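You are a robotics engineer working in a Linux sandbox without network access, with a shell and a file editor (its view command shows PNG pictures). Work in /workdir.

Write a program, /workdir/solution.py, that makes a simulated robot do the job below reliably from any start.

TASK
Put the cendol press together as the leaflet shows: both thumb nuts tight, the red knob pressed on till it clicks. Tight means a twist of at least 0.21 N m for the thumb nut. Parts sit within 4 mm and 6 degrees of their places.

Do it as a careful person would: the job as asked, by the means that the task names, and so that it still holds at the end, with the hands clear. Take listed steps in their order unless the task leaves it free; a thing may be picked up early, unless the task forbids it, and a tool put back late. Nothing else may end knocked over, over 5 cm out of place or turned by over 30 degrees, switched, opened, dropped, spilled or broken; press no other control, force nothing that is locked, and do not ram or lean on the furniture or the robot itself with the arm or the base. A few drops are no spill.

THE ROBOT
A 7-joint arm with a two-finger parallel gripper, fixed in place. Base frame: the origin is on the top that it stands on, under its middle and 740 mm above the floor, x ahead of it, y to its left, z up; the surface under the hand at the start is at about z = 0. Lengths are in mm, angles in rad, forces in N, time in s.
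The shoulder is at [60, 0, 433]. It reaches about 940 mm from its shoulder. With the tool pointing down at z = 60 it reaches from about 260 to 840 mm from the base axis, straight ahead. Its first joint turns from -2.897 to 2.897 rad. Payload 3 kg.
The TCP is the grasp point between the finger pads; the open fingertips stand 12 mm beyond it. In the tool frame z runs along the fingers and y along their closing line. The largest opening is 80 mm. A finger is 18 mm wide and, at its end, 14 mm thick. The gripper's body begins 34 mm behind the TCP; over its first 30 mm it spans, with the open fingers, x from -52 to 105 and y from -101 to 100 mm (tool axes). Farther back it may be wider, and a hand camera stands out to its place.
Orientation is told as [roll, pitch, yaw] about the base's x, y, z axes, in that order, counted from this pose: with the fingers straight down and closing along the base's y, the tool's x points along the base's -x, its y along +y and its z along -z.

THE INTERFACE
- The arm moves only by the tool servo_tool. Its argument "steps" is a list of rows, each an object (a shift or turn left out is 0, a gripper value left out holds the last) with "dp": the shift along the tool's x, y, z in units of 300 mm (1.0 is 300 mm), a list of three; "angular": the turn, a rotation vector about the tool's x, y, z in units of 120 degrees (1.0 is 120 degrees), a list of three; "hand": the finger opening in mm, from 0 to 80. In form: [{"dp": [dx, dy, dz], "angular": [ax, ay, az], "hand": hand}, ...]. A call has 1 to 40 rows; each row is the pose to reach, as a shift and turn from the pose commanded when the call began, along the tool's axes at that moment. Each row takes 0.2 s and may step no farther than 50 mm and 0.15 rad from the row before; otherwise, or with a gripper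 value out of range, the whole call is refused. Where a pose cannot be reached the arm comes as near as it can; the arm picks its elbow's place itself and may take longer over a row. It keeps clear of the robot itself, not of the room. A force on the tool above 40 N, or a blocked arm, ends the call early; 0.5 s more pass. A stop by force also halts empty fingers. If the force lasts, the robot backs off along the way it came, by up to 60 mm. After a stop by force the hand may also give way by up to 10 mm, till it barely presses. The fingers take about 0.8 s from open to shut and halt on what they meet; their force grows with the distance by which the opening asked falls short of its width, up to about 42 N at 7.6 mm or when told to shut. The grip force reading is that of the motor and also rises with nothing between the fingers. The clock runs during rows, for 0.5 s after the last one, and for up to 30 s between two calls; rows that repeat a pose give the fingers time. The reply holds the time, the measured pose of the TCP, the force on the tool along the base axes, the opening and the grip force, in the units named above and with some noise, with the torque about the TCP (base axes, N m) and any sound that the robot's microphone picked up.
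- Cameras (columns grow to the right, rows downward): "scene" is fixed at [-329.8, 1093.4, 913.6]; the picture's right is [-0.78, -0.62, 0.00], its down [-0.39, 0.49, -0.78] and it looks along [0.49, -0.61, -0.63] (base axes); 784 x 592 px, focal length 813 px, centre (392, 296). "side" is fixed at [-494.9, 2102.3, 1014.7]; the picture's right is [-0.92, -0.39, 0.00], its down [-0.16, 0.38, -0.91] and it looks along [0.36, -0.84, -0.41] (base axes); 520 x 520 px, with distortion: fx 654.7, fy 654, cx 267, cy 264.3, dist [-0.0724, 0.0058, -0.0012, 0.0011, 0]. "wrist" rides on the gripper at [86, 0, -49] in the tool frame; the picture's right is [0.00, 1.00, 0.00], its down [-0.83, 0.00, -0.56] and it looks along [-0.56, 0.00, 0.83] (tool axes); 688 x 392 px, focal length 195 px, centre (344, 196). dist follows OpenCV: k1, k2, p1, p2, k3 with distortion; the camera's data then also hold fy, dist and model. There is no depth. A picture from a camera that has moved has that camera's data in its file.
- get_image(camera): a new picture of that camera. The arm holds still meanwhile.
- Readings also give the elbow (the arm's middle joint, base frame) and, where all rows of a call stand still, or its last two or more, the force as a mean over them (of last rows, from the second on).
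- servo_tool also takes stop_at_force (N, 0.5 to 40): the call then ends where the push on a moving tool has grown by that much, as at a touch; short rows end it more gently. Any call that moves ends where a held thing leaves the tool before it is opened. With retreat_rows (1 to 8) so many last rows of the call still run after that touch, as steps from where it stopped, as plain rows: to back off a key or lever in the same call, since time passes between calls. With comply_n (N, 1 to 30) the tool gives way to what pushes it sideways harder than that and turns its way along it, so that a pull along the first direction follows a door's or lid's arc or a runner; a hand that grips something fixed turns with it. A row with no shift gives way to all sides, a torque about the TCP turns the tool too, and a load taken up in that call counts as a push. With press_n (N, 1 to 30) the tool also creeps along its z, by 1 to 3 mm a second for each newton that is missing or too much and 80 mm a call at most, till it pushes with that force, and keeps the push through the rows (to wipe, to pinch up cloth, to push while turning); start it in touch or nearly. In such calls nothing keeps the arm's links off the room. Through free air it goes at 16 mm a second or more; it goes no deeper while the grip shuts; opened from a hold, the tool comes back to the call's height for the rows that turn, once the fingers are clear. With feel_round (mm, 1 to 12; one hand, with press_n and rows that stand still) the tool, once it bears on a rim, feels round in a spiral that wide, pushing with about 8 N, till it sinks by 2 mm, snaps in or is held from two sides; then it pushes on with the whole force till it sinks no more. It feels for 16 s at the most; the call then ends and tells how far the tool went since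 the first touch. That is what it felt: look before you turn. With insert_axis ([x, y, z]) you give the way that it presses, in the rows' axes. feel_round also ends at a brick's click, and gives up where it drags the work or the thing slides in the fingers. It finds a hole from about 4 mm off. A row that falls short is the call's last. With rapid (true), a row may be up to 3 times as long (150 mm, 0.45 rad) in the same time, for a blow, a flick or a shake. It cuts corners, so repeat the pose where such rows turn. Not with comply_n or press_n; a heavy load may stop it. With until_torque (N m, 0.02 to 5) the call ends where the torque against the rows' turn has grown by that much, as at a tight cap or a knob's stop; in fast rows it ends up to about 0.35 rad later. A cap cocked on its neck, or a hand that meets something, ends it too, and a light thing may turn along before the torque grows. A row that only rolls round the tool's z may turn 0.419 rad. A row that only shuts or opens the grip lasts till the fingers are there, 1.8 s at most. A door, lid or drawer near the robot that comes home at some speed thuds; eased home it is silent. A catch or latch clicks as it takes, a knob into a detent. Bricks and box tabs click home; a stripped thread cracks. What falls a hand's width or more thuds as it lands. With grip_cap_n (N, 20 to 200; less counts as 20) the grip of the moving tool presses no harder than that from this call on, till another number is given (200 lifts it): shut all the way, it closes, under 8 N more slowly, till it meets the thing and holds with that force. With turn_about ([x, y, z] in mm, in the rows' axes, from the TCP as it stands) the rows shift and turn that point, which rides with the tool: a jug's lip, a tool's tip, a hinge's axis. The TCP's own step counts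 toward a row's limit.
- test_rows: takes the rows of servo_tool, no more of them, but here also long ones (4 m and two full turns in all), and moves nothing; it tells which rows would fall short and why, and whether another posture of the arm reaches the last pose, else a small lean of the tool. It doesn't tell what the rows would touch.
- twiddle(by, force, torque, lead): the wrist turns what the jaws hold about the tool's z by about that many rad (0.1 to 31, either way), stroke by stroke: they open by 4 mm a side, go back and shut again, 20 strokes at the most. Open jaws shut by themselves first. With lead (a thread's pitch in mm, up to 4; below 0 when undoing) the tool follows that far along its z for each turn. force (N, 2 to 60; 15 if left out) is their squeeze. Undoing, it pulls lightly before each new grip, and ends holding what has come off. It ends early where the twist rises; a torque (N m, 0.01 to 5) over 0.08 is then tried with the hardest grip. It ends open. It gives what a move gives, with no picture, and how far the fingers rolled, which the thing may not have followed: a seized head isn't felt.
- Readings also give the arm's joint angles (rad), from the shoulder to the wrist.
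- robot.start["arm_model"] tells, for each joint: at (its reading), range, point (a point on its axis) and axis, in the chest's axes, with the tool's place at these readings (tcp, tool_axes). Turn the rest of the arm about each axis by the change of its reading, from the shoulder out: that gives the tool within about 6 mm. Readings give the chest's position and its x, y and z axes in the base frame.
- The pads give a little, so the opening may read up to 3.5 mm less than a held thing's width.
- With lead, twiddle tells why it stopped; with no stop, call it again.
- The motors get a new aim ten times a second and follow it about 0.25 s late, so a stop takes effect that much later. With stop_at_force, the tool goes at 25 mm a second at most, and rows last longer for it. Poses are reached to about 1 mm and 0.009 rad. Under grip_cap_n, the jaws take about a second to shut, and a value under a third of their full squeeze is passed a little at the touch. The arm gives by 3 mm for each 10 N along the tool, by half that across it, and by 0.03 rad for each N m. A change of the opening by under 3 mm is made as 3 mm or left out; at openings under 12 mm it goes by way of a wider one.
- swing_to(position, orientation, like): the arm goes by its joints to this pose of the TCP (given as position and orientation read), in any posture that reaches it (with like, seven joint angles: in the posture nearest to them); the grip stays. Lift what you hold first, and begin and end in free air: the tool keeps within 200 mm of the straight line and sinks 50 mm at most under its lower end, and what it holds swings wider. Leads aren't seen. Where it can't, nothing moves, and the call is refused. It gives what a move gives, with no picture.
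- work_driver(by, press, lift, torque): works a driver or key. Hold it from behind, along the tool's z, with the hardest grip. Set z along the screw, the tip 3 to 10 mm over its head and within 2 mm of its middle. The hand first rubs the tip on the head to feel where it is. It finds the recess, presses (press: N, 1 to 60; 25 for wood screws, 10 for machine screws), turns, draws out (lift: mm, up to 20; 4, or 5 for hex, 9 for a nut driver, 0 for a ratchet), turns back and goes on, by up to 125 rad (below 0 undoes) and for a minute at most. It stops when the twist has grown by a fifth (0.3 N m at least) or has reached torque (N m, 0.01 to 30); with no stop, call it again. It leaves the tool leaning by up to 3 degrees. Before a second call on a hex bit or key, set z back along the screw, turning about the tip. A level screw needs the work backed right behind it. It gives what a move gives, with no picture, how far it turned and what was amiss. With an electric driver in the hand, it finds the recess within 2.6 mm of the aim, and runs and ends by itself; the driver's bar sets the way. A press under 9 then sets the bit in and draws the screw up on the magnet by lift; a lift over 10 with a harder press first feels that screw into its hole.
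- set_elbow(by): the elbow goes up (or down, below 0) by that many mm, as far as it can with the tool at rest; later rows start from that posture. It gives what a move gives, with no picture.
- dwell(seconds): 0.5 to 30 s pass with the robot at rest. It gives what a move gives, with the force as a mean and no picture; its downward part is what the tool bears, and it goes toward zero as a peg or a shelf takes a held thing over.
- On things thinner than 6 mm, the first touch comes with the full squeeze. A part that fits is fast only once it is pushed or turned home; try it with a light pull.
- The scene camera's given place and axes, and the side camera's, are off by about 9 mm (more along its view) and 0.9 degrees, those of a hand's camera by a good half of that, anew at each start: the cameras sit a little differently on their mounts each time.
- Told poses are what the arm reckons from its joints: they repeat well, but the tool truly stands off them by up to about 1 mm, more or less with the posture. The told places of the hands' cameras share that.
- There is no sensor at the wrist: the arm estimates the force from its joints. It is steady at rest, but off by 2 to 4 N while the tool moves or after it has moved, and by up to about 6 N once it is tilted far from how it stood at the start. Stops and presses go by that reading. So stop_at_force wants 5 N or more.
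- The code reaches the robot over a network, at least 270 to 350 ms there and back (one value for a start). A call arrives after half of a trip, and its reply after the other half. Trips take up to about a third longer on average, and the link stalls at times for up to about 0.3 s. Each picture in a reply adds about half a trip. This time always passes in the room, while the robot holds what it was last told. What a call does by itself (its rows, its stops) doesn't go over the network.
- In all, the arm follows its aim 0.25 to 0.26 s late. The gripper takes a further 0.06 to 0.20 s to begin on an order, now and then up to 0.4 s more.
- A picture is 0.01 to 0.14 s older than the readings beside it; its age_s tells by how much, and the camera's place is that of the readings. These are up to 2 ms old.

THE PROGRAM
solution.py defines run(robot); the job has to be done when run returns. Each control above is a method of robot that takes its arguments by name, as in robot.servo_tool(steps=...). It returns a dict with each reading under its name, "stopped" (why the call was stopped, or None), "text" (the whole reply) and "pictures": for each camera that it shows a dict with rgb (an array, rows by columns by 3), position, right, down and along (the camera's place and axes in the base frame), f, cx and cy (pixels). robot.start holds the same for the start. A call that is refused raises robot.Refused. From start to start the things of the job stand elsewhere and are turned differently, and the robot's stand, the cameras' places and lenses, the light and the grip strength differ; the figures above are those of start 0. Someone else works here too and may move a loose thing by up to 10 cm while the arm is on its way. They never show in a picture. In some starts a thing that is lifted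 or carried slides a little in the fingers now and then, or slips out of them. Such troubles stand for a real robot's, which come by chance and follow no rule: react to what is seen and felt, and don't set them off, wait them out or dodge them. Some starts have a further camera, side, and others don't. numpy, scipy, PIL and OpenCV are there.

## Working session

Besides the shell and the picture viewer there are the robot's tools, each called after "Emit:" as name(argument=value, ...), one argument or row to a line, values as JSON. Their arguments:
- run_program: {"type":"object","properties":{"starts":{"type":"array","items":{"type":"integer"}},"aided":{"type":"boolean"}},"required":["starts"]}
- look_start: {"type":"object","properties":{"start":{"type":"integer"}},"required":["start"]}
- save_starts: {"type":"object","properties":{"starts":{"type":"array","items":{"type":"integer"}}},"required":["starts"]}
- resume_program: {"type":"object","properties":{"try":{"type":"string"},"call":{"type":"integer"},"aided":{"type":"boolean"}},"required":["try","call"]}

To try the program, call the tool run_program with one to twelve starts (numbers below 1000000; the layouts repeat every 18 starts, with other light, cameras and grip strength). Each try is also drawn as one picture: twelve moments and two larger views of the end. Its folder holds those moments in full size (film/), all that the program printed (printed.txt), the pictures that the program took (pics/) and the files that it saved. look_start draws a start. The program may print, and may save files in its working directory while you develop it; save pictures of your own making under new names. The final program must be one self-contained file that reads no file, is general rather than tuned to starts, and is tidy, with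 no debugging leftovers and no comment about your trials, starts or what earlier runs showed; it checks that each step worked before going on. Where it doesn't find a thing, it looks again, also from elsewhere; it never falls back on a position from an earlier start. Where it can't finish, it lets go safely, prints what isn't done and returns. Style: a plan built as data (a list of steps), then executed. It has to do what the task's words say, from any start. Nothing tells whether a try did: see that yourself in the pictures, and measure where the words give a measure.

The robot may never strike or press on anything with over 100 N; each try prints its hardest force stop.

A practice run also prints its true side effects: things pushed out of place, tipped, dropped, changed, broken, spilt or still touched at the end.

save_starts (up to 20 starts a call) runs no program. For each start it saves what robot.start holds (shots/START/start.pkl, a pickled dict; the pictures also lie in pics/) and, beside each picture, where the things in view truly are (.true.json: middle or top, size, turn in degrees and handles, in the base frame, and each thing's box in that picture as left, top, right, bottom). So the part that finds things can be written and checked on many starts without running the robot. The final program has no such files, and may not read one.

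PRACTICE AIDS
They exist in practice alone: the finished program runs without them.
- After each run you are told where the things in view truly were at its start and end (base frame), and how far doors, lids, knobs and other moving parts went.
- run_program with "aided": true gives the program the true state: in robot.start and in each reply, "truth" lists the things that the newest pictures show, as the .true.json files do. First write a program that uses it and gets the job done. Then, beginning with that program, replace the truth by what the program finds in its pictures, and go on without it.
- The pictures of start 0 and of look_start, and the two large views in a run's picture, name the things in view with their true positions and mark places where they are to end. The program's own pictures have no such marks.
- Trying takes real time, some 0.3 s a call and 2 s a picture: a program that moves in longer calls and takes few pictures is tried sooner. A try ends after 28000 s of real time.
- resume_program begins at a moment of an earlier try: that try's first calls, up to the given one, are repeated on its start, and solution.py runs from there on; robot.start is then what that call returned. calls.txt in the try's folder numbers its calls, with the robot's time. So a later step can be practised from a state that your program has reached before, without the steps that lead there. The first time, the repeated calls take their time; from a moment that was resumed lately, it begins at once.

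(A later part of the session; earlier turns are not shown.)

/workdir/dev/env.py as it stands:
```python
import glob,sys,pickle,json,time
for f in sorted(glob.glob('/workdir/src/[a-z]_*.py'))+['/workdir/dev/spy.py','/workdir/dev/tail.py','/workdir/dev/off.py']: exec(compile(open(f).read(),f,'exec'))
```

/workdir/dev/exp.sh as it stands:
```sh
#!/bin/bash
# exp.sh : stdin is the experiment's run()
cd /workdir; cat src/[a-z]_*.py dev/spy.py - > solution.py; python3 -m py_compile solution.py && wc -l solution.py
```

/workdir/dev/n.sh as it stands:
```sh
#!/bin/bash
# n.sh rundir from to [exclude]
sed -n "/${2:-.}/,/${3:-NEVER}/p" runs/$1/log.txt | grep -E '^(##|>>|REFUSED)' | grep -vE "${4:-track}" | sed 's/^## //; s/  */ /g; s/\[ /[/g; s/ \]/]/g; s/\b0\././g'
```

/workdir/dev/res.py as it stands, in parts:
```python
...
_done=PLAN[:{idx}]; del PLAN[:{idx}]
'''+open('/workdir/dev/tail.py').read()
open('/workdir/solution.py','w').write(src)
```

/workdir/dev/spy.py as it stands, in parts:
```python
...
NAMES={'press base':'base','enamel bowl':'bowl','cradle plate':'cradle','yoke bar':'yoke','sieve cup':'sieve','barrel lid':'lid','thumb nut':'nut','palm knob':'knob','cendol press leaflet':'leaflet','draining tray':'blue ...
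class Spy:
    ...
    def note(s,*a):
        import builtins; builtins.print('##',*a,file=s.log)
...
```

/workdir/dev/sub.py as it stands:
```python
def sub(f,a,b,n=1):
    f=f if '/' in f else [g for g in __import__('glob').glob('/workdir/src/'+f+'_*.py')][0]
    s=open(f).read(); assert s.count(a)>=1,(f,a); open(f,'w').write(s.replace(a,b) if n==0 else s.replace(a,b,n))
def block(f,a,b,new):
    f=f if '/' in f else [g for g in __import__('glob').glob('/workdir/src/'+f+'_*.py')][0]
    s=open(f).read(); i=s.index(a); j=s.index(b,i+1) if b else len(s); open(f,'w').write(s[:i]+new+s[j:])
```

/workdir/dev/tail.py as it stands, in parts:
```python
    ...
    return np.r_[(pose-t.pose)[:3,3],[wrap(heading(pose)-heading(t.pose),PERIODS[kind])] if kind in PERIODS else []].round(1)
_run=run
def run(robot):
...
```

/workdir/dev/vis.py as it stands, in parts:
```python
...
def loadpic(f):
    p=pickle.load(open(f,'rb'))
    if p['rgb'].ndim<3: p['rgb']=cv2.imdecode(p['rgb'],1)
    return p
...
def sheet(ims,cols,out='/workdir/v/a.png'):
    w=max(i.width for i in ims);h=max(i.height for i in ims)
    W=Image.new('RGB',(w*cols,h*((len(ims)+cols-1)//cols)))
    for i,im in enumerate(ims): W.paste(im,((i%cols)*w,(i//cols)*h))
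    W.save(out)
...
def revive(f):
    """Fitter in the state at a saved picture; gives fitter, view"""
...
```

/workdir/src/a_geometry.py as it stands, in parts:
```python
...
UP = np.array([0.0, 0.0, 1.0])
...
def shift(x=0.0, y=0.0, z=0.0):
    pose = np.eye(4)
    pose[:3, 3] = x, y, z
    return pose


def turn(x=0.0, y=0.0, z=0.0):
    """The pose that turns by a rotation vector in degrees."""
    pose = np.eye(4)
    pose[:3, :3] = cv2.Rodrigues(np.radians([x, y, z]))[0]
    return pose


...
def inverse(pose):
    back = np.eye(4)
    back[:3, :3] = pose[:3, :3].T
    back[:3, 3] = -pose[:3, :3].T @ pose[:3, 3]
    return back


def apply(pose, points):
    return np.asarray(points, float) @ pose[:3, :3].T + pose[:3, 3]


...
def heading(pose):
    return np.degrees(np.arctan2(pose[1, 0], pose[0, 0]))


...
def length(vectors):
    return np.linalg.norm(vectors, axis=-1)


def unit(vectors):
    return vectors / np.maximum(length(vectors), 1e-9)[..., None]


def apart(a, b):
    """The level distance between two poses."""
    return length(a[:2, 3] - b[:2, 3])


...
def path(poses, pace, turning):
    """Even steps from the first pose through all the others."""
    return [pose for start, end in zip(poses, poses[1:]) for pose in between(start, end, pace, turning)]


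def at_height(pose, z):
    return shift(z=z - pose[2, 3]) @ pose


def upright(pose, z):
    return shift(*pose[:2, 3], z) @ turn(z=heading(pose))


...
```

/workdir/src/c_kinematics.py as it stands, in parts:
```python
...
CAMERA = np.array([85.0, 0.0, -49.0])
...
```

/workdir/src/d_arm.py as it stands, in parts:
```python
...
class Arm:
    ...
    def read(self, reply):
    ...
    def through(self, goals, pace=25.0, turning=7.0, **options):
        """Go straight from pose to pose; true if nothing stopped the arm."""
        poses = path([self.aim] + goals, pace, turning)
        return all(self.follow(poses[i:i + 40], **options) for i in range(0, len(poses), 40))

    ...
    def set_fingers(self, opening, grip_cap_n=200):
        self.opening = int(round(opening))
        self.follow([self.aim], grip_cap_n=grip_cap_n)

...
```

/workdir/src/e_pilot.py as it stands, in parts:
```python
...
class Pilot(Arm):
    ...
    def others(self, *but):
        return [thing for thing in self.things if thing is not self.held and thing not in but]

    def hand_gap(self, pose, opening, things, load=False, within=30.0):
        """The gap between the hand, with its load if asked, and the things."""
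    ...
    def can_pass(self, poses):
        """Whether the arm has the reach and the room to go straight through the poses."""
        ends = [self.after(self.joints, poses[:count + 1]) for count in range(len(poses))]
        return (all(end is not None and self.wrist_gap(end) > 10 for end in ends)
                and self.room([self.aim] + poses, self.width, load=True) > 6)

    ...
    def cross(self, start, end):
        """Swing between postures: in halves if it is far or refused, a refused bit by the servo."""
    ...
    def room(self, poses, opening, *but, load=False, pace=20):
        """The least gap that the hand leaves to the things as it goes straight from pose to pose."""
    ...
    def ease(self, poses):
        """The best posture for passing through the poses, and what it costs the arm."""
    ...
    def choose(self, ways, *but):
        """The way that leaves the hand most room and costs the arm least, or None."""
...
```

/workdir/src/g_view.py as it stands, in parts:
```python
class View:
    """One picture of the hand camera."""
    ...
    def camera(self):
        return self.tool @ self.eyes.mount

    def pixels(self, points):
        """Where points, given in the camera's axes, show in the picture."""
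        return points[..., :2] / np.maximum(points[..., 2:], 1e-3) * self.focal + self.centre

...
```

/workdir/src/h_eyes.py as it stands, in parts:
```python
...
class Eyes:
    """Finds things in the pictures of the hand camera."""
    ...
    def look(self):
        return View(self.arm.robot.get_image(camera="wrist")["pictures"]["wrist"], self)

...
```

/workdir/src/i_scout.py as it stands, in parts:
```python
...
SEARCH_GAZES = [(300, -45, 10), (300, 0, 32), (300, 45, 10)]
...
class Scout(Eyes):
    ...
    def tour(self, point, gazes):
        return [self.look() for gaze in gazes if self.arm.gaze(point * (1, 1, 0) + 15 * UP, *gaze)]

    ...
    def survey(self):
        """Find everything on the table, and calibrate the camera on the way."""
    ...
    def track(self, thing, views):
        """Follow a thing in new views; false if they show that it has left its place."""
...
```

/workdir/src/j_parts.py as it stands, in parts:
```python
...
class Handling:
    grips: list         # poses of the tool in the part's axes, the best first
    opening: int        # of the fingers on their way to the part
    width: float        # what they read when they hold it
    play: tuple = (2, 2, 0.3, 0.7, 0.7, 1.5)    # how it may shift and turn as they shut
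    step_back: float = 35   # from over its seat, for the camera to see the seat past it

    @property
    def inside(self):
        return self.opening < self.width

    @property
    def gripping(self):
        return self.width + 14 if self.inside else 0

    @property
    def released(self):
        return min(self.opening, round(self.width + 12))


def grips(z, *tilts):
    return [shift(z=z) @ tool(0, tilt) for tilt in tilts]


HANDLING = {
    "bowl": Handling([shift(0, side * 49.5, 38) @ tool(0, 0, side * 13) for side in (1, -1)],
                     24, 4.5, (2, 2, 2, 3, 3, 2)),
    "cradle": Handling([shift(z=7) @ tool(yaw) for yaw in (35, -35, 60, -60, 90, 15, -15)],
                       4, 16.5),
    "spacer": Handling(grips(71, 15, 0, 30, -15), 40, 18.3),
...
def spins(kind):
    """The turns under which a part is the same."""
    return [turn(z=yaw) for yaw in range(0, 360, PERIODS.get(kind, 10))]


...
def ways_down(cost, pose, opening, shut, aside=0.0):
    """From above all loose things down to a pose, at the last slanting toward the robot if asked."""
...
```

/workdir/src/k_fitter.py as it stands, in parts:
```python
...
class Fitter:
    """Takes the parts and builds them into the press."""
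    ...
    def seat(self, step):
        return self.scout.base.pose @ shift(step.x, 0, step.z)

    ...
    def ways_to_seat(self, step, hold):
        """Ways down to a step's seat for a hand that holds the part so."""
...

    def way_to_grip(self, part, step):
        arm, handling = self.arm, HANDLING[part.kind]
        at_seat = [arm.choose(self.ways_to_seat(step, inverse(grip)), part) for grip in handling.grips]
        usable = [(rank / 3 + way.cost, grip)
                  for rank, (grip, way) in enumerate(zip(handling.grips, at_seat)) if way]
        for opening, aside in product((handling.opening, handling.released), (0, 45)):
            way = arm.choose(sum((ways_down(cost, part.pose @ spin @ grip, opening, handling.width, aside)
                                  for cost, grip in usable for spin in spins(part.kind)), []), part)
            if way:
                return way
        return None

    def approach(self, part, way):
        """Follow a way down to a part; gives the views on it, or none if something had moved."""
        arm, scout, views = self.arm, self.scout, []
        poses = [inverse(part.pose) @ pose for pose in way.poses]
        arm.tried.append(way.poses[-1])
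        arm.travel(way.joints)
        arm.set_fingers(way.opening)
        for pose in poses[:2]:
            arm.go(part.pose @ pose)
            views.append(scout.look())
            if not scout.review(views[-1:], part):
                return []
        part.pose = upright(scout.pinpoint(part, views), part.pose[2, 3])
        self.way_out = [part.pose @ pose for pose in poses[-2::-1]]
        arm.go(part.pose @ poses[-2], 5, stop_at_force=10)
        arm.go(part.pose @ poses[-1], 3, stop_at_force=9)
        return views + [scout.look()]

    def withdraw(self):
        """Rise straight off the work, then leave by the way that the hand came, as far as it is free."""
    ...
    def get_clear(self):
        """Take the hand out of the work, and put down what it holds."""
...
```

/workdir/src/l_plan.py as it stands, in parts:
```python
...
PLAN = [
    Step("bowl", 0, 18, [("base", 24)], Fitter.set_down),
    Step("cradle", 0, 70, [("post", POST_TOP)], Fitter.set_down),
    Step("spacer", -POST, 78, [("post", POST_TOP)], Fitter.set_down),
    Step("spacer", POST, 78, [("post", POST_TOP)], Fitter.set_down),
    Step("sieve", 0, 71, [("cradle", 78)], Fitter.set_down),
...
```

```bash
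cd /workdir && cat > /tmp/t.py <<'EOF'
exec(open('/workdir/dev/vis.py').read())
F,v=revive('/workdir/runs/044_start4/*sieve_tour.pkl'); arm=F.arm
for t in arm.things: print(t.kind,t.pose[:3,3].round(),round(heading(t.pose)),end='; ')
part=one(arm.things,'sieve')
for yaw in (0,60,120,180):
  for w in ways_down(0,part.pose@turn(z=yaw)@HANDLING['sieve'].grips[0],76,58):
    print(yaw,arm.room(w.poses,76,part),arm.ease(w.poses)[1],[(t.kind,round(arm.hand_gap(w.poses[-1],76,[t]),1)) for t in arm.others(part) if arm.hand_gap(w.poses[-1],76,[t])<5])
EOF
python3 /tmp/t.py; dev/n.sh 044_start4 . 'STEP bowl' | head -8
```

```text
stand [0. 0. 0.] 0; fence [649. 277.   2.] -87; fence [ 580. -261.    2.] -177; base [263. 278.   0.] 85; leaflet [546. 275.  -0.] -87; blue tray [285. 535.  -0.] 0; ribbed tray [280.  20.  -0.] -93; bowl [263. 278.  18.] -35; sieve [210. 618.   4.] 0; knob [230. 467.   4.] 0; lid [209. 536.   4.] 0; plunger [288. 620.   4.] 0; barrel [369. 618.   4.] 0; yoke [185.  24.  19.] -93; cradle [263. 278.  70.] -95; spacer [270. 354.  78.] 75; spacer [256. 202.  78.] 5; nut [332. -10.   4.] 0; nut [356.  44.   4.] 0; 0 0.28645961282961707 0.6286993288106699 [('blue tray', np.float64(0.3)), ('lid', np.float64(2.6))]
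60 -11.526817350827727 0.3654803436005609 [('blue tray', np.float64(1.5)), ('plunger', np.float64(-11.5))]
120 -0.3903429110315928 0.220273837882619 [('blue tray', np.float64(1.5)), ('plunger', np.float64(-0.4))]
180 -1.9080961623774213 0.43019623830680476 [('blue tray', np.float64(0.3)), ('lid', np.float64(2.6)), ('plunger', np.float64(-1.9))]
seek leaflet .6219140288930578 [546.53 274.68 -.47]
seek blue tray .691392243558295 [284.78 534.64 .45]
seek ribbed tray .6604032300066747 [278.22 19.54 -1.49]
seek bowl .8962412158553108 [344.43 476.27 5.32]
seek sieve .6645648559782955 [209.63 618.06 5.15]
seek knob .8190419502223264 [230.6 467.08 4.16]
seek lid .6730674465835697 [209.38 536.86 3.9]
seek plunger .6744275210626821 [289.58 618.33 4.4]
```

```bash
cd /workdir && python3 - <<'EOF'
import sys; sys.path.insert(0,'dev')
from sub import *
block('k','''    def way_to_grip(self, part, step):''','''    def approach(''','''    def way_to_grip(self, part, step):
        """The best way to a grip that also suits the seat; in a tight spot, a shallower one."""
        arm, handling = self.arm, HANDLING[part.kind]
        for higher in handling.shallower:
            raised = [shift(z=higher) @ grip for grip in handling.grips]
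            at_seat = [arm.choose(self.ways_to_seat(step, inverse(grip)), part) for grip in raised]
            usable = [(rank / 3 + way.cost, grip)
                      for rank, (grip, way) in enumerate(zip(raised, at_seat)) if way]
            for opening, aside in product((handling.opening, handling.narrow), (0, 45)):
                way = arm.choose(sum((ways_down(cost, part.pose @ spin @ grip, opening, handling.width, aside)
                                      for cost, grip in usable for spin in spins(part.kind)), []), part)
                if way:
                    return way
        return None

''')
sub('j','''    step_back: float = 35   # from over its seat, for the camera to see the seat past it
''','''    step_back: float = 35   # from over its seat, for the camera to see the seat past it
    shallower: tuple = (0, 3)   # how much higher than its grips the part may be taken
''')
sub('j','''        return min(self.opening, round(self.width + 12))
''','''        return min(self.opening, round(self.width + 12))

    @property
    def narrow(self):
        return min(self.opening, round(self.width + 8))
''')
EOF
dev/exp.sh < dev/dropexp.py
```

```text
1857 solution.py
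```

Emit:
run_program(
  starts=[0,2,7,13],
  aided=true,
)

```text
start 0: the program crashed; ended at 26 s after 17 calls; force stops 0; side effects: none; picture: runs/046_start0/film.png
truly, at the start (base frame, mm): press base middle [264.0, 263.0, 89.0], turned -74.0 degrees; enamel bowl middle [345.0, 516.0, 24.0], turned 147.0 degrees; spacer middle [321.0, 117.0, 41.0], turned 26.0 degrees; spacer middle [319.0, -43.0, 41.0], turned -59.0 degrees; cradle plate middle [263.0, 10.0, 23.0], turned -90.0 degrees; yoke bar middle [190.0, 10.0, 25.0], turned -90.0 degrees; sieve cup middle [225.0, 623.0, 15.0], turned -86.0 degrees; barrel middle [384.0, 633.0, 34.0], turned -86.0 degrees; plunger middle [304.0, 628.0, 78.0], turned -86.0 degrees; barrel lid middle [228.0, 516.0, 12.0], turned -73.0 degrees; thumb nut middle [341.0, 39.0, 12.0], turned 89.0 degrees; thumb nut middle [360.0, -18.0, 12.0], turned -90.0 degrees; palm knob middle [212.0, 440.0, 20.0], turned 16.0 degrees; cendol press leaflet middle [563.0, 278.0, 133.0], turned -91.0 degrees; ribbed tray middle [285.0, 10.0, 10.0], turned -90.0 degrees
truly, at the end (base frame, mm): press base middle [264.0, 263.0, 89.0], turned -74.0 degrees; enamel bowl middle [345.0, 516.0, 24.0], turned 147.0 degrees; spacer middle [321.0, 117.0, 41.0], turned 26.0 degrees; spacer middle [319.0, -43.0, 41.0], turned -59.0 degrees; cradle plate middle [263.0, 10.0, 23.0], turned -90.0 degrees; yoke bar middle [190.0, 10.0, 25.0], turned -90.0 degrees; sieve cup middle [225.0, 623.0, 15.0], turned -86.0 degrees; barrel middle [384.0, 633.0, 34.0], turned -86.0 degrees; plunger middle [304.0, 628.0, 78.0], turned -86.0 degrees; barrel lid middle [228.0, 516.0, 12.0], turned -73.0 degrees; thumb nut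 middle [341.0, 39.0, 12.0], turned 89.0 degrees; thumb nut middle [360.0, -18.0, 12.0], turned -90.0 degrees; palm knob middle [212.0, 440.0, 20.0], turned 16.0 degrees; cendol press leaflet middle [563.0, 278.0, 133.0], turned -91.0 degrees; ribbed tray middle [285.0, 10.0, 10.0], turned -90.0 degrees; draining tray middle [305.0, 546.0, 7.0], turned -86.0 degrees
Traceback (most recent call last):
  File "solution.py", line 1830, in run
    sc.survey()
    ~~~~~~~~~^^
  File "solution.py", line 1179, in survey
    self.seek(thing, views, 130, GONE + 0.1)
    ~~~~~~~~~^^^^^^^^^^^^^^^^^^^^^^^^^^^^^^^
  File "solution.py", line 1195, in seek
    NOTE("seek", thing.kind, fit and fit.score(), fit and fit.pose[:3, 3])  # DEV
    ^^^^
NameError: name 'NOTE' is not defined

start 2: the program crashed; ended at 25 s after 17 calls; force stops 0; side effects: none; picture: runs/046_start2/film.png
truly, at the start (base frame, mm): press base middle [329.0, -115.0, 89.0], turned -76.0 degrees; enamel bowl middle [528.0, 10.0, 24.0], turned -39.0 degrees; spacer middle [246.0, -271.0, 41.0], turned -137.0 degrees; spacer middle [137.0, -374.0, 41.0], turned -137.0 degrees; cradle plate middle [125.0, -252.0, 23.0], turned -137.0 degrees; yoke bar middle [75.0, -199.0, 25.0], turned -137.0 degrees; sieve cup middle [523.0, 215.0, 15.0], turned -138.0 degrees; barrel middle [631.0, 97.0, 34.0], turned -138.0 degrees; plunger middle [577.0, 156.0, 78.0], turned -138.0 degrees; barrel lid middle [463.0, 160.0, 12.0], turned -138.0 degrees; thumb nut middle [212.0, -303.0, 12.0], turned -137.0 degrees; thumb nut middle [172.0, -342.0, 12.0], turned -137.0 degrees; palm knob middle [402.0, 105.0, 20.0], turned -138.0 degrees; draining tray middle [513.0, 104.0, 7.0], turned -138.0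 degrees; cendol press leaflet middle [462.0, -313.0, 133.0], turned -133.0 degrees
truly, at the end (base frame, mm): press base middle [329.0, -115.0, 89.0], turned -76.0 degrees; enamel bowl middle [528.0, 10.0, 24.0], turned -39.0 degrees; spacer middle [246.0, -271.0, 41.0], turned -137.0 degrees; spacer middle [137.0, -374.0, 41.0], turned -137.0 degrees; cradle plate middle [125.0, -252.0, 23.0], turned -137.0 degrees; yoke bar middle [75.0, -199.0, 25.0], turned -137.0 degrees; sieve cup middle [523.0, 215.0, 15.0], turned -138.0 degrees; barrel middle [631.0, 97.0, 34.0], turned -138.0 degrees; plunger middle [577.0, 156.0, 78.0], turned -138.0 degrees; barrel lid middle [463.0, 160.0, 12.0], turned -138.0 degrees; thumb nut middle [212.0, -303.0, 12.0], turned -137.0 degrees; thumb nut middle [172.0, -342.0, 12.0], turned -137.0 degrees; palm knob middle [402.0, 105.0, 20.0], turned -138.0 degrees; cendol press leaflet middle [462.0, -313.0, 133.0], turned -133.0 degrees; draining tray middle [513.0, 104.0, 7.0], turned -138.0 degrees; ribbed tray middle [140.0, -268.0, 10.0], turned -137.0 degrees
Traceback (most recent call last):
  File "solution.py", line 1830, in run
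    sc.survey()
    ~~~~~~~~~^^
  File "solution.py", line 1179, in survey
    self.seek(thing, views, 130, GONE + 0.1)
    ~~~~~~~~~^^^^^^^^^^^^^^^^^^^^^^^^^^^^^^^
  File "solution.py", line 1195, in seek
    NOTE("seek", thing.kind, fit and fit.score(), fit and fit.pose[:3, 3])  # DEV
    ^^^^
NameError: name 'NOTE' is not defined

start 7: the program crashed; ended at 25 s after 17 calls; force stops 0; side effects: none; picture: runs/046_start7/film.png
truly, at the start (base frame, mm): press base middle [437.0, -8.0, 89.0], turned -52.0 degrees; enamel bowl middle [555.0, 100.0, 24.0], turned -95.0 degrees; spacer middle [234.0, -216.0, 41.0], turned 158.0 degrees; spacer middle [271.0, -73.0, 37.0], turned 112.0 degrees; cradle plate middle [193.0, -179.0, 23.0], turned -135.0 degrees; yoke bar middle [141.0, -127.0, 25.0], turned -135.0 degrees; sieve cup middle [600.0, 286.0, 15.0], turned -141.0 degrees; barrel middle [700.0, 161.0, 34.0], turned -141.0 degrees; plunger middle [636.0, 208.0, 78.0], turned 4.0 degrees; barrel lid middle [536.0, 235.0, 12.0], turned -141.0 degrees; thumb nut middle [281.0, -228.0, 12.0], turned -135.0 degrees; thumb nut middle [242.0, -267.0, 12.0], turned -135.0 degrees; palm knob middle [438.0, 178.0, 20.0], turned 70.0 degrees; cendol press leaflet middle [530.0, -251.0, 133.0], turned -136.0 degrees; ribbed tray middle [209.0, -194.0, 10.0], turned -135.0 degrees; draining tray middle [583.0, 176.0, 7.0], turned -141.0 degrees
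truly, at the end (base frame, mm): press base middle [437.0, -8.0, 89.0], turned -52.0 degrees; enamel bowl middle [555.0, 100.0, 24.0], turned -95.0 degrees; spacer middle [234.0, -216.0, 41.0], turned 158.0 degrees; spacer middle [271.0, -73.0, 37.0], turned 112.0 degrees; cradle plate middle [193.0, -179.0, 23.0], turned -135.0 degrees; yoke bar middle [141.0, -127.0, 25.0], turned -135.0 degrees; sieve cup middle [600.0, 286.0, 15.0], turned -141.0 degrees; barrel middle [700.0, 161.0, 34.0], turned -141.0 degrees; plunger middle [636.0, 208.0, 78.0], turned 4.0 degrees; barrel lid middle [536.0, 235.0, 12.0], turned -141.0 degrees; thumb nut middle [281.0, -228.0, 12.0], turned -135.0 degrees; thumb nut middle [242.0, -267.0, 12.0], turned -135.0 degrees; palm knob middle [438.0, 178.0, 20.0], turned 70.0 degrees; cendol press leaflet middle [530.0, -251.0, 133.0], turned -136.0 degrees; draining tray middle [583.0, 176.0, 7.0], turned -141.0 degrees; ribbed tray middle [209.0, -194.0, 10.0], turned -135.0 degrees
Traceback (most recent call last):
  File "solution.py", line 1830, in run
    sc.survey()
    ~~~~~~~~~^^
  File "solution.py", line 1179, in survey
    self.seek(thing, views, 130, GONE + 0.1)
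    ~~~~~~~~~^^^^^^^^^^^^^^^^^^^^^^^^^^^^^^^
  File "solution.py", line 1195, in seek
    NOTE("seek", thing.kind, fit and fit.score(), fit and fit.pose[:3, 3])  # DEV
    ^^^^
NameError: name 'NOTE' is not defined

start 13: the program crashed; ended at 28 s after 18 calls; force stops 0; side effects: none; picture: runs/046_start13/film.png
truly, at the start (base frame, mm): press base middle [264.0, 324.0, 89.0], turned -97.0 degrees; enamel bowl middle [355.0, 526.0, 24.0], turned -89.0 degrees; spacer middle [346.0, 164.0, 41.0], turned 32.0 degrees; spacer middle [347.0, -9.0, 41.0], turned -38.0 degrees; cradle plate middle [260.0, 71.0, 23.0], turned -88.0 degrees; yoke bar middle [187.0, 69.0, 25.0], turned -88.0 degrees; sieve cup middle [217.0, 683.0, 15.0], turned 98.0 degrees; barrel middle [379.0, 669.0, 34.0], turned -89.0 degrees; plunger middle [299.0, 668.0, 78.0], turned -89.0 degrees; barrel lid middle [220.0, 585.0, 12.0], turned -89.0 degrees; thumb nut middle [356.0, 103.0, 12.0], turned -88.0 degrees; thumb nut middle [358.0, 47.0, 12.0], turned -88.0 degrees; palm knob middle [240.0, 494.0, 20.0], turned -162.0 degrees
truly, at the end (base frame, mm): press base middle [264.0, 324.0, 89.0], turned -97.0 degrees; enamel bowl middle [355.0, 526.0, 24.0], turned -89.0 degrees; spacer middle [346.0, 164.0, 41.0], turned 32.0 degrees; spacer middle [347.0, -9.0, 41.0], turned -38.0 degrees; cradle plate middle [260.0, 71.0, 23.0], turned -88.0 degrees; yoke bar middle [187.0, 69.0, 25.0], turned -88.0 degrees; sieve cup middle [217.0, 683.0, 15.0], turned 98.0 degrees; barrel middle [379.0, 669.0, 34.0], turned -89.0 degrees; plunger middle [299.0, 668.0, 78.0], turned -89.0 degrees; barrel lid middle [220.0, 585.0, 12.0], turned -89.0 degrees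; thumb nut middle [356.0, 103.0, 12.0], turned -88.0 degrees; thumb nut middle [358.0, 47.0, 12.0], turned -88.0 degrees; palm knob middle [240.0, 494.0, 20.0], turned -162.0 degrees; cendol press leaflet middle [560.0, 376.0, 133.0], turned -89.0 degrees; ribbed tray middle [282.0, 72.0, 10.0], turned -88.0 degrees; draining tray middle [295.0, 586.0, 7.0], turned -89.0 degrees
Traceback (most recent call last):
  File "solution.py", line 1830, in run
    sc.survey()
    ~~~~~~~~~^^
  File "solution.py", line 1179, in survey
    self.seek(thing, views, 130, GONE + 0.1)
    ~~~~~~~~~^^^^^^^^^^^^^^^^^^^^^^^^^^^^^^^
  File "solution.py", line 1195, in seek
    NOTE("seek", thing.kind, fit and fit.score(), fit and fit.pose[:3, 3])  # DEV
    ^^^^
NameError: name 'NOTE' is not defined
```

```bash
cd /workdir && head -3 dev/tail.py && python3 - <<'EOF'
s=open('dev/tail.py').read(); i=s.index('_run=run')
open('dev/spy.py','a').write('\n'+s[:i]); open('dev/tail.py','w').write(s[i:])
EOF
dev/exp.sh < dev/dropexp.py
```

```text
def NOTE(*a):
    if 'SPY' in globals(): SPY.note(*a)
def ERR(kind,pose):
1867 solution.py
```

Emit:
run_program(
  starts=[0],
  aided=true,
)

```text
start 0: the program ran to its end; ended at 558 s after 318 calls; force stops 0; side effects: press bowl was dropped, not set down; press nut was dropped, not set down; press cradle was dropped, not set down; picture: runs/047_start0/film.png
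truly, at the start (base frame, mm): press base middle [264.0, 263.0, 89.0], turned -74.0 degrees; enamel bowl middle [345.0, 516.0, 24.0], turned 147.0 degrees; spacer middle [321.0, 117.0, 41.0], turned 26.0 degrees; spacer middle [319.0, -43.0, 41.0], turned -59.0 degrees; cradle plate middle [263.0, 10.0, 23.0], turned -90.0 degrees; yoke bar middle [190.0, 10.0, 25.0], turned -90.0 degrees; sieve cup middle [225.0, 623.0, 15.0], turned -86.0 degrees; barrel middle [384.0, 633.0, 34.0], turned -86.0 degrees; plunger middle [304.0, 628.0, 78.0], turned -86.0 degrees; barrel lid middle [228.0, 516.0, 12.0], turned -73.0 degrees; thumb nut middle [341.0, 39.0, 12.0], turned 89.0 degrees; thumb nut middle [360.0, -18.0, 12.0], turned -90.0 degrees; palm knob middle [212.0, 440.0, 20.0], turned 16.0 degrees; cendol press leaflet middle [563.0, 278.0, 133.0], turned -91.0 degrees; ribbed tray middle [285.0, 10.0, 10.0], turned -90.0 degrees
truly, at the end (base frame, mm): press base middle [264.0, 263.0, 89.0], turned -74.0 degrees; enamel bowl middle [297.0, 460.0, 24.0], turned 167.0 degrees; spacer middle [321.0, 117.0, 41.0], turned 26.0 degrees; spacer middle [319.0, -43.0, 41.0], turned -59.0 degrees; cradle plate middle [182.0, 0.0, 27.0], turned -81.0 degrees; yoke bar middle [131.0, 17.0, 15.0], turned -107.0 degrees; sieve cup middle [250.0, 388.0, 20.0], turned -86.0 degrees; barrel middle [352.0, 532.0, 34.0], turned -86.0 degrees; plunger middle [336.0, 441.0, 47.0], turned -106.0 degrees; barrel lid middle [228.0, 516.0, 12.0], turned -73.0 degrees; thumb nut middle [341.0, 39.0, 12.0], turned 90.0 degrees; thumb nut middle [320.0, 18.0, 16.0], turned 74.0 degrees; palm knob middle [212.0, 440.0, 20.0], turned 16.0 degrees; draining tray middle [305.0, 546.0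, 7.0], turned -86.0 degrees; cendol press leaflet middle [563.0, 278.0, 133.0], turned -91.0 degrees; green napkin middle [288.0, 790.0, 15.0], its own corners [[259.0, 769.0, 1.0], [234.0, 800.0, 30.0], [226.0, 851.0, 3.0], [384.0, 716.0, 1.0]], 29% lying open
bowl h 113 went 3 tilt 5 [1.0, 54.0]
cradle h 167 went 78 tilt 176 [16.0, 37.0]
spacer the yoke is nowhere to be seen
spacer the yoke is nowhere to be seen
sieve h 134 went 4 tilt 4 [7.0, 33.0]
barrel h 69 went 1 tilt 0 [4.0, 64.0]
plunger h 62 went 65 tilt 74 [2.0, 93.0]
lid the arm was stopped on its way
yoke the hand has no room at the yoke
nut the yoke is nowhere to be seen
nut h 158 went 48 tilt 41 [-4.0, 36.0]
knob the arm was stopped on its way
```

```bash
cd /workdir && cat > dev/dropexp.py <<'EOF'

def run(robot):
    import traceback
    spy=Spy(robot); F=Fitter(spy); arm=F.arm; sc=F.scout; look=Eyes.look; cur={'k':'survey'}
    def look2(self):
        a=self.arm; spy.tag=cur['k']
        spy.extra=dict(mount=self.mount,told=self.told_mount,grey=getattr(self,'grey',None),hold=a.hold,held=a.things.index(a.held) if a.held else None,things=[(t.kind,t.pose,t.seat) for t in a.things])
        return look(self)
    Eyes.look=look2
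    rng=np.random.default_rng(int(abs(robot.start['position'][0])*10))
    sc.survey(); out=[]
    sc.review=lambda views,near:[sc.track(near,views),True][1]
    for i in (11,7,4,5,2,3,9,10,6):
        step=PLAN[i]
        try:
            cur['k']='take'; arm.tried=[]
            part=min((t for t in arm.things if t.kind==step.kind and not getattr(t,'done',0)),key=lambda t:apart(t.pose,F.seat(step))); part.done=1
            F.grip(part,step); F.withdraw(); top=arm.aim; here=shift(*top[:3,3])
            ax=unit(np.cross(UP,top[:3,3]))
            for z,tilt,yaw in product((75,100,130,170),(-110,-90,-70),(0,40,-40,80,-80)):
                goal=here@turn(*(tilt*apply(turn(z=yaw),ax)))@inverse(here)@top
                if arm.can_pass([goal,at_height(goal,z)]): arm.through([goal,at_height(goal,z)]); break
            part.pose=arm.pose@arm.hold; arm.set_fingers(min(80,arm.width+30)); arm.held=None; spy.dwell(seconds=2)
            arm.through([at_height(arm.aim,top[2,3]),top]); h=part.pose[2,3]; part.pose=upright(part.pose,4)
            cur['k']=f'fallen{i}{step.kind}'; spy.note('DROP',i,step.kind,part.pose[:3,3].round().tolist(),arm.things.index(part))
            sc.tour(part.pose[:3,3],SEARCH_GAZES)
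            T=[t for t in spy.truth if NAMES.get(t['name'],t['name'])==step.kind]
            T=[t for t in T if all(length(t['centre'][:2]-o.pose[:2,3])>6 for o in arm.others(part) if o.kind==step.kind)]
            if T:
                t=min(T,key=lambda t:length(t['centre'][:2]-part.pose[:2,3])); out.append(f"{step.kind} h{h:.0f} went {length(t['centre'][:2]-part.pose[:2,3]):.0f} tilt {t['tilt']}")
                cur['k']=f'close{i}{step.kind}'; part.pose=shift(*t['centre'][:2],4)
                sc.tour(np.array(t['centre']),[(190,-50,25),(180,0,21),(190,50,25)])
            else: out.append(step.kind+' lost')
        except Trouble as e:
            out.append(f'{step.kind} {e}')
            try: F.get_clear()
            except Trouble: pass
        except Exception: print(traceback.format_exc()[-600:]); return
    print('; '.join(out))
EOF
dev/exp.sh < dev/dropexp.py
```

```text
1868 solution.py
```

Emit:
run_program(
  starts=[2,7,13,10],
  aided=true,
)

```text
start 2: the program ran to its end; ended at 591 s after 312 calls; force stops 0; side effects: none; picture: runs/048_start2/film.png
truly, at the start (base frame, mm): press base middle [329.0, -115.0, 89.0], turned -76.0 degrees; enamel bowl middle [528.0, 10.0, 24.0], turned -39.0 degrees; spacer middle [246.0, -271.0, 41.0], turned -137.0 degrees; spacer middle [137.0, -374.0, 41.0], turned -137.0 degrees; cradle plate middle [125.0, -252.0, 23.0], turned -137.0 degrees; yoke bar middle [75.0, -199.0, 25.0], turned -137.0 degrees; sieve cup middle [523.0, 215.0, 15.0], turned -138.0 degrees; barrel middle [631.0, 97.0, 34.0], turned -138.0 degrees; plunger middle [577.0, 156.0, 78.0], turned -138.0 degrees; barrel lid middle [463.0, 160.0, 12.0], turned -138.0 degrees; thumb nut middle [212.0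, -303.0, 12.0], turned -137.0 degrees; thumb nut middle [172.0, -342.0, 12.0], turned -137.0 degrees; palm knob middle [402.0, 105.0, 20.0], turned -138.0 degrees; draining tray middle [513.0, 104.0, 7.0], turned -138.0 degrees; cendol press leaflet middle [462.0, -313.0, 133.0], turned -133.0 degrees
truly, at the end (base frame, mm): press base middle [329.0, -115.0, 89.0], turned -76.0 degrees; enamel bowl middle [528.0, 10.0, 24.0], turned -39.0 degrees; spacer middle [264.0, -246.0, 13.0], turned -137.0 degrees; spacer middle [149.0, -404.0, 25.0], turned -156.0 degrees; cradle plate middle [125.0, -252.0, 23.0], turned -137.0 degrees; yoke bar middle [75.0, -199.0, 25.0], turned -137.0 degrees; sieve cup middle [559.0, 225.0, 21.0], turned -178.0 degrees; barrel middle [632.0, 137.0, 40.0], turned -114.0 degrees; plunger middle [594.0, 186.0, 17.0], turned 125.0 degrees; barrel lid middle [483.0, 178.0, 12.0], turned -153.0 degrees; thumb nut middle [225.0, -298.0, 18.0], turned -97.0 degrees; thumb nut middle [203.0, -310.0, 18.0], turned 59.0 degrees; palm knob middle [375.0, 123.0, 20.0], turned -52.0 degrees; green napkin middle [691.0, 286.0, 13.0], its own corners [[657.0, 296.0, 1.0], [659.0, 329.0, 28.0], [691.0, 371.0, 3.0], [709.0, 163.0, 1.0]], 30% lying open; draining tray middle [514.0, 105.0, 7.0], turned -138.0 degrees
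knob h130 went 54 tilt 180; lid h91 went 11 tilt 0; sieve h93 went 15 tilt 19; barrel h81 went 7 tilt 17; spacer h76 went 59 tilt 90; spacer h51 went 35 tilt 86; nut h128 went 12 tilt 90; nut h95 went 43 tilt 90; plunger h31 went 86 tilt 92

start 7: the program ran to its end; ended at 571 s after 310 calls; force stops 0; side effects: none; picture: runs/048_start7/film.png
truly, at the start (base frame, mm): press base middle [437.0, -8.0, 89.0], turned -52.0 degrees; enamel bowl middle [555.0, 100.0, 24.0], turned -95.0 degrees; spacer middle [234.0, -216.0, 41.0], turned 158.0 degrees; spacer middle [271.0, -73.0, 37.0], turned 112.0 degrees; cradle plate middle [193.0, -179.0, 23.0], turned -135.0 degrees; yoke bar middle [141.0, -127.0, 25.0], turned -135.0 degrees; sieve cup middle [600.0, 286.0, 15.0], turned -141.0 degrees; barrel middle [700.0, 161.0, 34.0], turned -141.0 degrees; plunger middle [636.0, 208.0, 78.0], turned 4.0 degrees; barrel lid middle [536.0, 235.0, 12.0], turned -141.0 degrees; thumb nut middle [281.0, -228.0, 12.0], turned -135.0 degrees; thumb nut middle [242.0, -267.0, 12.0], turned -135.0 degrees; palm knob middle [438.0, 178.0, 20.0], turned 70.0 degrees; cendol press leaflet middle [530.0, -251.0, 133.0], turned -136.0 degrees; ribbed tray middle [209.0, -194.0, 10.0], turned -135.0 degrees; draining tray middle [583.0, 176.0, 7.0], turned -141.0 degrees
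truly, at the end (base frame, mm): press base middle [437.0, -8.0, 89.0], turned -52.0 degrees; enamel bowl middle [537.0, 92.0, 24.0], turned -101.0 degrees; spacer middle [269.0, -187.0, 13.0], turned -84.0 degrees; spacer middle [258.0, 206.0, 9.0], turned 162.0 degrees; cradle plate middle [193.0, -179.0, 23.0], turned -135.0 degrees; yoke bar middle [141.0, -127.0, 25.0], turned -135.0 degrees; sieve cup middle [634.0, 296.0, 21.0], turned 150.0 degrees; barrel middle [617.0, 134.0, 28.0], turned -9.0 degrees; plunger middle [653.0, 221.0, 23.0], turned 29.0 degrees; barrel lid middle [570.0, 240.0, 12.0], turned 176.0 degrees; thumb nut middle [321.0, -181.0, 15.0], turned -98.0 degrees; thumb nut middle [288.0, -273.0, 12.0], turned 63.0 degrees; palm knob middle [492.0, 137.0, 20.0], turned 9.0 degrees; green napkin middle [762.0, 355.0, 15.0], its own corners [[727.0, 361.0, 1.0], [731.0, 400.0, 30.0], [761.0, 442.0, 3.0], [778.0, 235.0, 1.0]], 29% lying open; draining tray middle [583.0, 176.0, 7.0], turned -142.0 degrees; layer cake middle [713.0, 282.0, -215.0], turned -140.0 degrees
knob h92 went 57 tilt 180; lid h92 went 12 tilt 0; sieve h92 went 15 tilt 19; barrel h152 went 105 tilt 90; spacer h194 went 223 tilt 90; spacer h49 went 45 tilt 90; nut h124 went 46 tilt 33; nut h92 went 31 tilt 0; plunger h56 went 111 tilt 103

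start 13: the program ran to its end; ended at 587 s after 310 calls; force stops 0; side effects: none; picture: runs/048_start13/film.png
truly, at the start (base frame, mm): press base middle [264.0, 324.0, 89.0], turned -97.0 degrees; enamel bowl middle [355.0, 526.0, 24.0], turned -89.0 degrees; spacer middle [346.0, 164.0, 41.0], turned 32.0 degrees; spacer middle [347.0, -9.0, 41.0], turned -38.0 degrees; cradle plate middle [260.0, 71.0, 23.0], turned -88.0 degrees; yoke bar middle [187.0, 69.0, 25.0], turned -88.0 degrees; sieve cup middle [217.0, 683.0, 15.0], turned 98.0 degrees; barrel middle [379.0, 669.0, 34.0], turned -89.0 degrees; plunger middle [299.0, 668.0, 78.0], turned -89.0 degrees; barrel lid middle [220.0, 585.0, 12.0], turned -89.0 degrees; thumb nut middle [356.0, 103.0, 12.0], turned -88.0 degrees; thumb nut middle [358.0, 47.0, 12.0], turned -88.0 degrees; palm knob middle [240.0, 494.0, 20.0], turned -162.0 degrees
truly, at the end (base frame, mm): press base middle [264.0, 324.0, 89.0], turned -97.0 degrees; enamel bowl middle [355.0, 526.0, 24.0], turned -89.0 degrees; spacer middle [339.0, 161.0, 13.0], turned -54.0 degrees; spacer middle [344.0, -30.0, 13.0], turned -82.0 degrees; cradle plate middle [260.0, 71.0, 23.0], turned -88.0 degrees; yoke bar middle [187.0, 69.0, 25.0], turned -88.0 degrees; sieve cup middle [250.0, 698.0, 21.0], turned 63.0 degrees; barrel middle [379.0, 668.0, 34.0], turned -89.0 degrees; plunger middle [186.0, 743.0, 74.0], turned -90.0 degrees; barrel lid middle [201.0, 623.0, 12.0], turned -64.0 degrees; thumb nut middle [318.0, 84.0, 12.0], turned -84.0 degrees; thumb nut middle [386.0, 4.0, 12.0], turned 142.0 degrees; palm knob middle [256.0, 480.0, 24.0], turned 157.0 degrees; green napkin middle [287.0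, 840.0, 15.0], its own corners [[259.0, 819.0, 1.0], [233.0, 850.0, 30.0], [226.0, 901.0, 3.0], [384.0, 766.0, 1.0]], 29% lying open; draining tray middle [295.0, 586.0, 7.0], turned -89.0 degrees; layer cake middle [235.0, 754.0, -215.0], turned -86.0 degrees
knob h66 went 28 tilt 86; lid h91 went 32 tilt 0; sieve h93 went 17 tilt 19; barrel h137 went 1 tilt 0; spacer h76 went 74 tilt 90; spacer h105 went 53 tilt 90; nut h94 went 48 tilt 180; nut h123 went 37 tilt 0; plunger h56 went 16 tilt 0

start 10: the program ran to its end; ended at 544 s after 291 calls; force stops 0; side effects: none; picture: runs/048_start10/film.png
truly, at the start (base frame, mm): press base middle [278.0, 385.0, 89.0], turned 9.0 degrees; enamel bowl middle [333.0, 596.0, 24.0], turned 40.0 degrees; spacer middle [321.0, 242.0, 37.0], turned 179.0 degrees; spacer middle [324.0, 180.0, 41.0], turned -135.0 degrees; cradle plate middle [263.0, 110.0, 23.0], turned -90.0 degrees; yoke bar middle [190.0, 110.0, 25.0], turned -90.0 degrees; sieve cup middle [195.0, 695.0, 15.0], turned -64.0 degrees; barrel middle [370.0, 717.0, 34.0], turned -90.0 degrees; plunger middle [301.0, 731.0, 78.0], turned 83.0 degrees; barrel lid middle [200.0, 615.0, 12.0], turned 87.0 degrees; thumb nut middle [335.0, 129.0, 12.0], turned -7.0 degrees; thumb nut middle [329.0, 33.0, 12.0], turned -90.0 degrees; palm knob middle [210.0, 553.0, 20.0], turned -90.0 degrees; draining tray middle [285.0, 635.0, 7.0], turned -90.0 degrees; cendol press leaflet middle [557.0, 432.0, 133.0], turned -89.0 degrees
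truly, at the end (base frame, mm): press base middle [278.0, 385.0, 89.0], turned 9.0 degrees; enamel bowl middle [333.0, 596.0, 24.0], turned 40.0 degrees; spacer middle [305.0, 251.0, 18.0], turned 163.0 degrees; spacer middle [323.0, 210.0, 20.0], turned -13.0 degrees; cradle plate middle [262.0, 110.0, 23.0], turned -89.0 degrees; yoke bar middle [190.0, 110.0, 25.0], turned -90.0 degrees; sieve cup middle [259.0, 707.0, 15.0], turned -39.0 degrees; barrel middle [369.0, 717.0, 34.0], turned -90.0 degrees; plunger middle [284.0, 770.0, 25.0], turned 127.0 degrees; barrel lid middle [169.0, 626.0, 19.0], turned 101.0 degrees; thumb nut middle [307.0, 134.0, 18.0], turned 158.0 degrees; thumb nut middle [321.0, 43.0, 12.0], turned 14.0 degrees; palm knob middle [173.0, 527.0, 24.0], turned 35.0 degrees; green napkin middle [287.0, 890.0, 15.0], its own corners [[259.0, 869.0, 1.0], [233.0, 900.0, 30.0], [226.0, 951.0, 3.0], [384.0, 816.0, 1.0]], 29% lying open; draining tray middle [285.0, 635.0, 7.0], turned -90.0 degrees; cendol press leaflet middle [557.0, 432.0, 133.0], turned -89.0 degrees
knob h92 went 41 tilt 90; lid h65 went 9 tilt 20; sieve h92 went 47 tilt 0; barrel h136 went 0 tilt 0; spacer h76 went 65 tilt 76; spacer h76 went 41 tilt 101; nut h94 went 25 tilt 82; nut h123 went 25 tilt 0; plunger h86 went 97 tilt 86
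```

```bash
cd /workdir && cat > dev/fall.py <<'EOF'
exec(open('/workdir/dev/vis.py').read())
def cases(pattern='04[78]*'):
    for d in sorted(glob.glob('/workdir/runs/'+pattern)):
        tags=[]
        for f in sorted(glob.glob(d+'/*_close*.pkl')):
            t=f.split('_close')[1][:-4]
            if t not in tags: tags.append(t)
        for t in tags: yield d,t
def load(d,t):
    kind=t.lstrip('0123456789'); F,v=revive(f'{d}/*_close{t}.pkl'); V={}
    for w in ('fallen','close'):
        V[w]=[]
        for f in sorted(glob.glob(f'{d}/*_{w}{t}.pkl')):
            p=loadpic(f); F.arm.width=p['reading']['width']; u=View(p,F.scout); u.pic=p; V[w].append(u)
    c=V['close'][0].camera(); aim=V['close'][0].tool; aim=apply(aim,CAMERA+185*apply(turn(y=-21),UP))
    T=[x for u in V['close'] for x in u.pic['truth'] if NAMES.get(x['name'],x['name'])==kind]
    return F,kind,V,min(T,key=lambda x:length(x['centre']-aim))
if __name__=='__main__' and sys.argv[1:]==['sheet']:
    ims=[]
    for d,t in cases():
        F,kind,V,T=load(d,t)
        if T['tilt']<3: continue
        v=V['close'][len(V['close'])//2]; px=v.pixels(apply(inverse(v.camera()),T['centre'])); r=36 if kind in('nut','knob') else 90 if kind in('plunger','cradle') else 50
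        im=Image.fromarray(v.pic['rgb'][...,::1]).crop((px[0]-r,px[1]-r,px[0]+r,px[1]+r)).resize((170,170),Image.BICUBIC); ImageDraw.Draw(im).text((2,2),f"{d[-2:]} {t} {T['tilt']}",fill=(255,255,0)); ims.append(im)
    sheet(ims,8); print(T)
EOF
python3 dev/fall.py sheet
```

```text
{'name': 'plunger', 'centre': [653.0, 221.0, 23.0], 'size': [41.0, 41.0, 148.0], 'yaw': 29.0, 'tilt': 103, 'foot_top_z': [-22.0, 68.0]}
```

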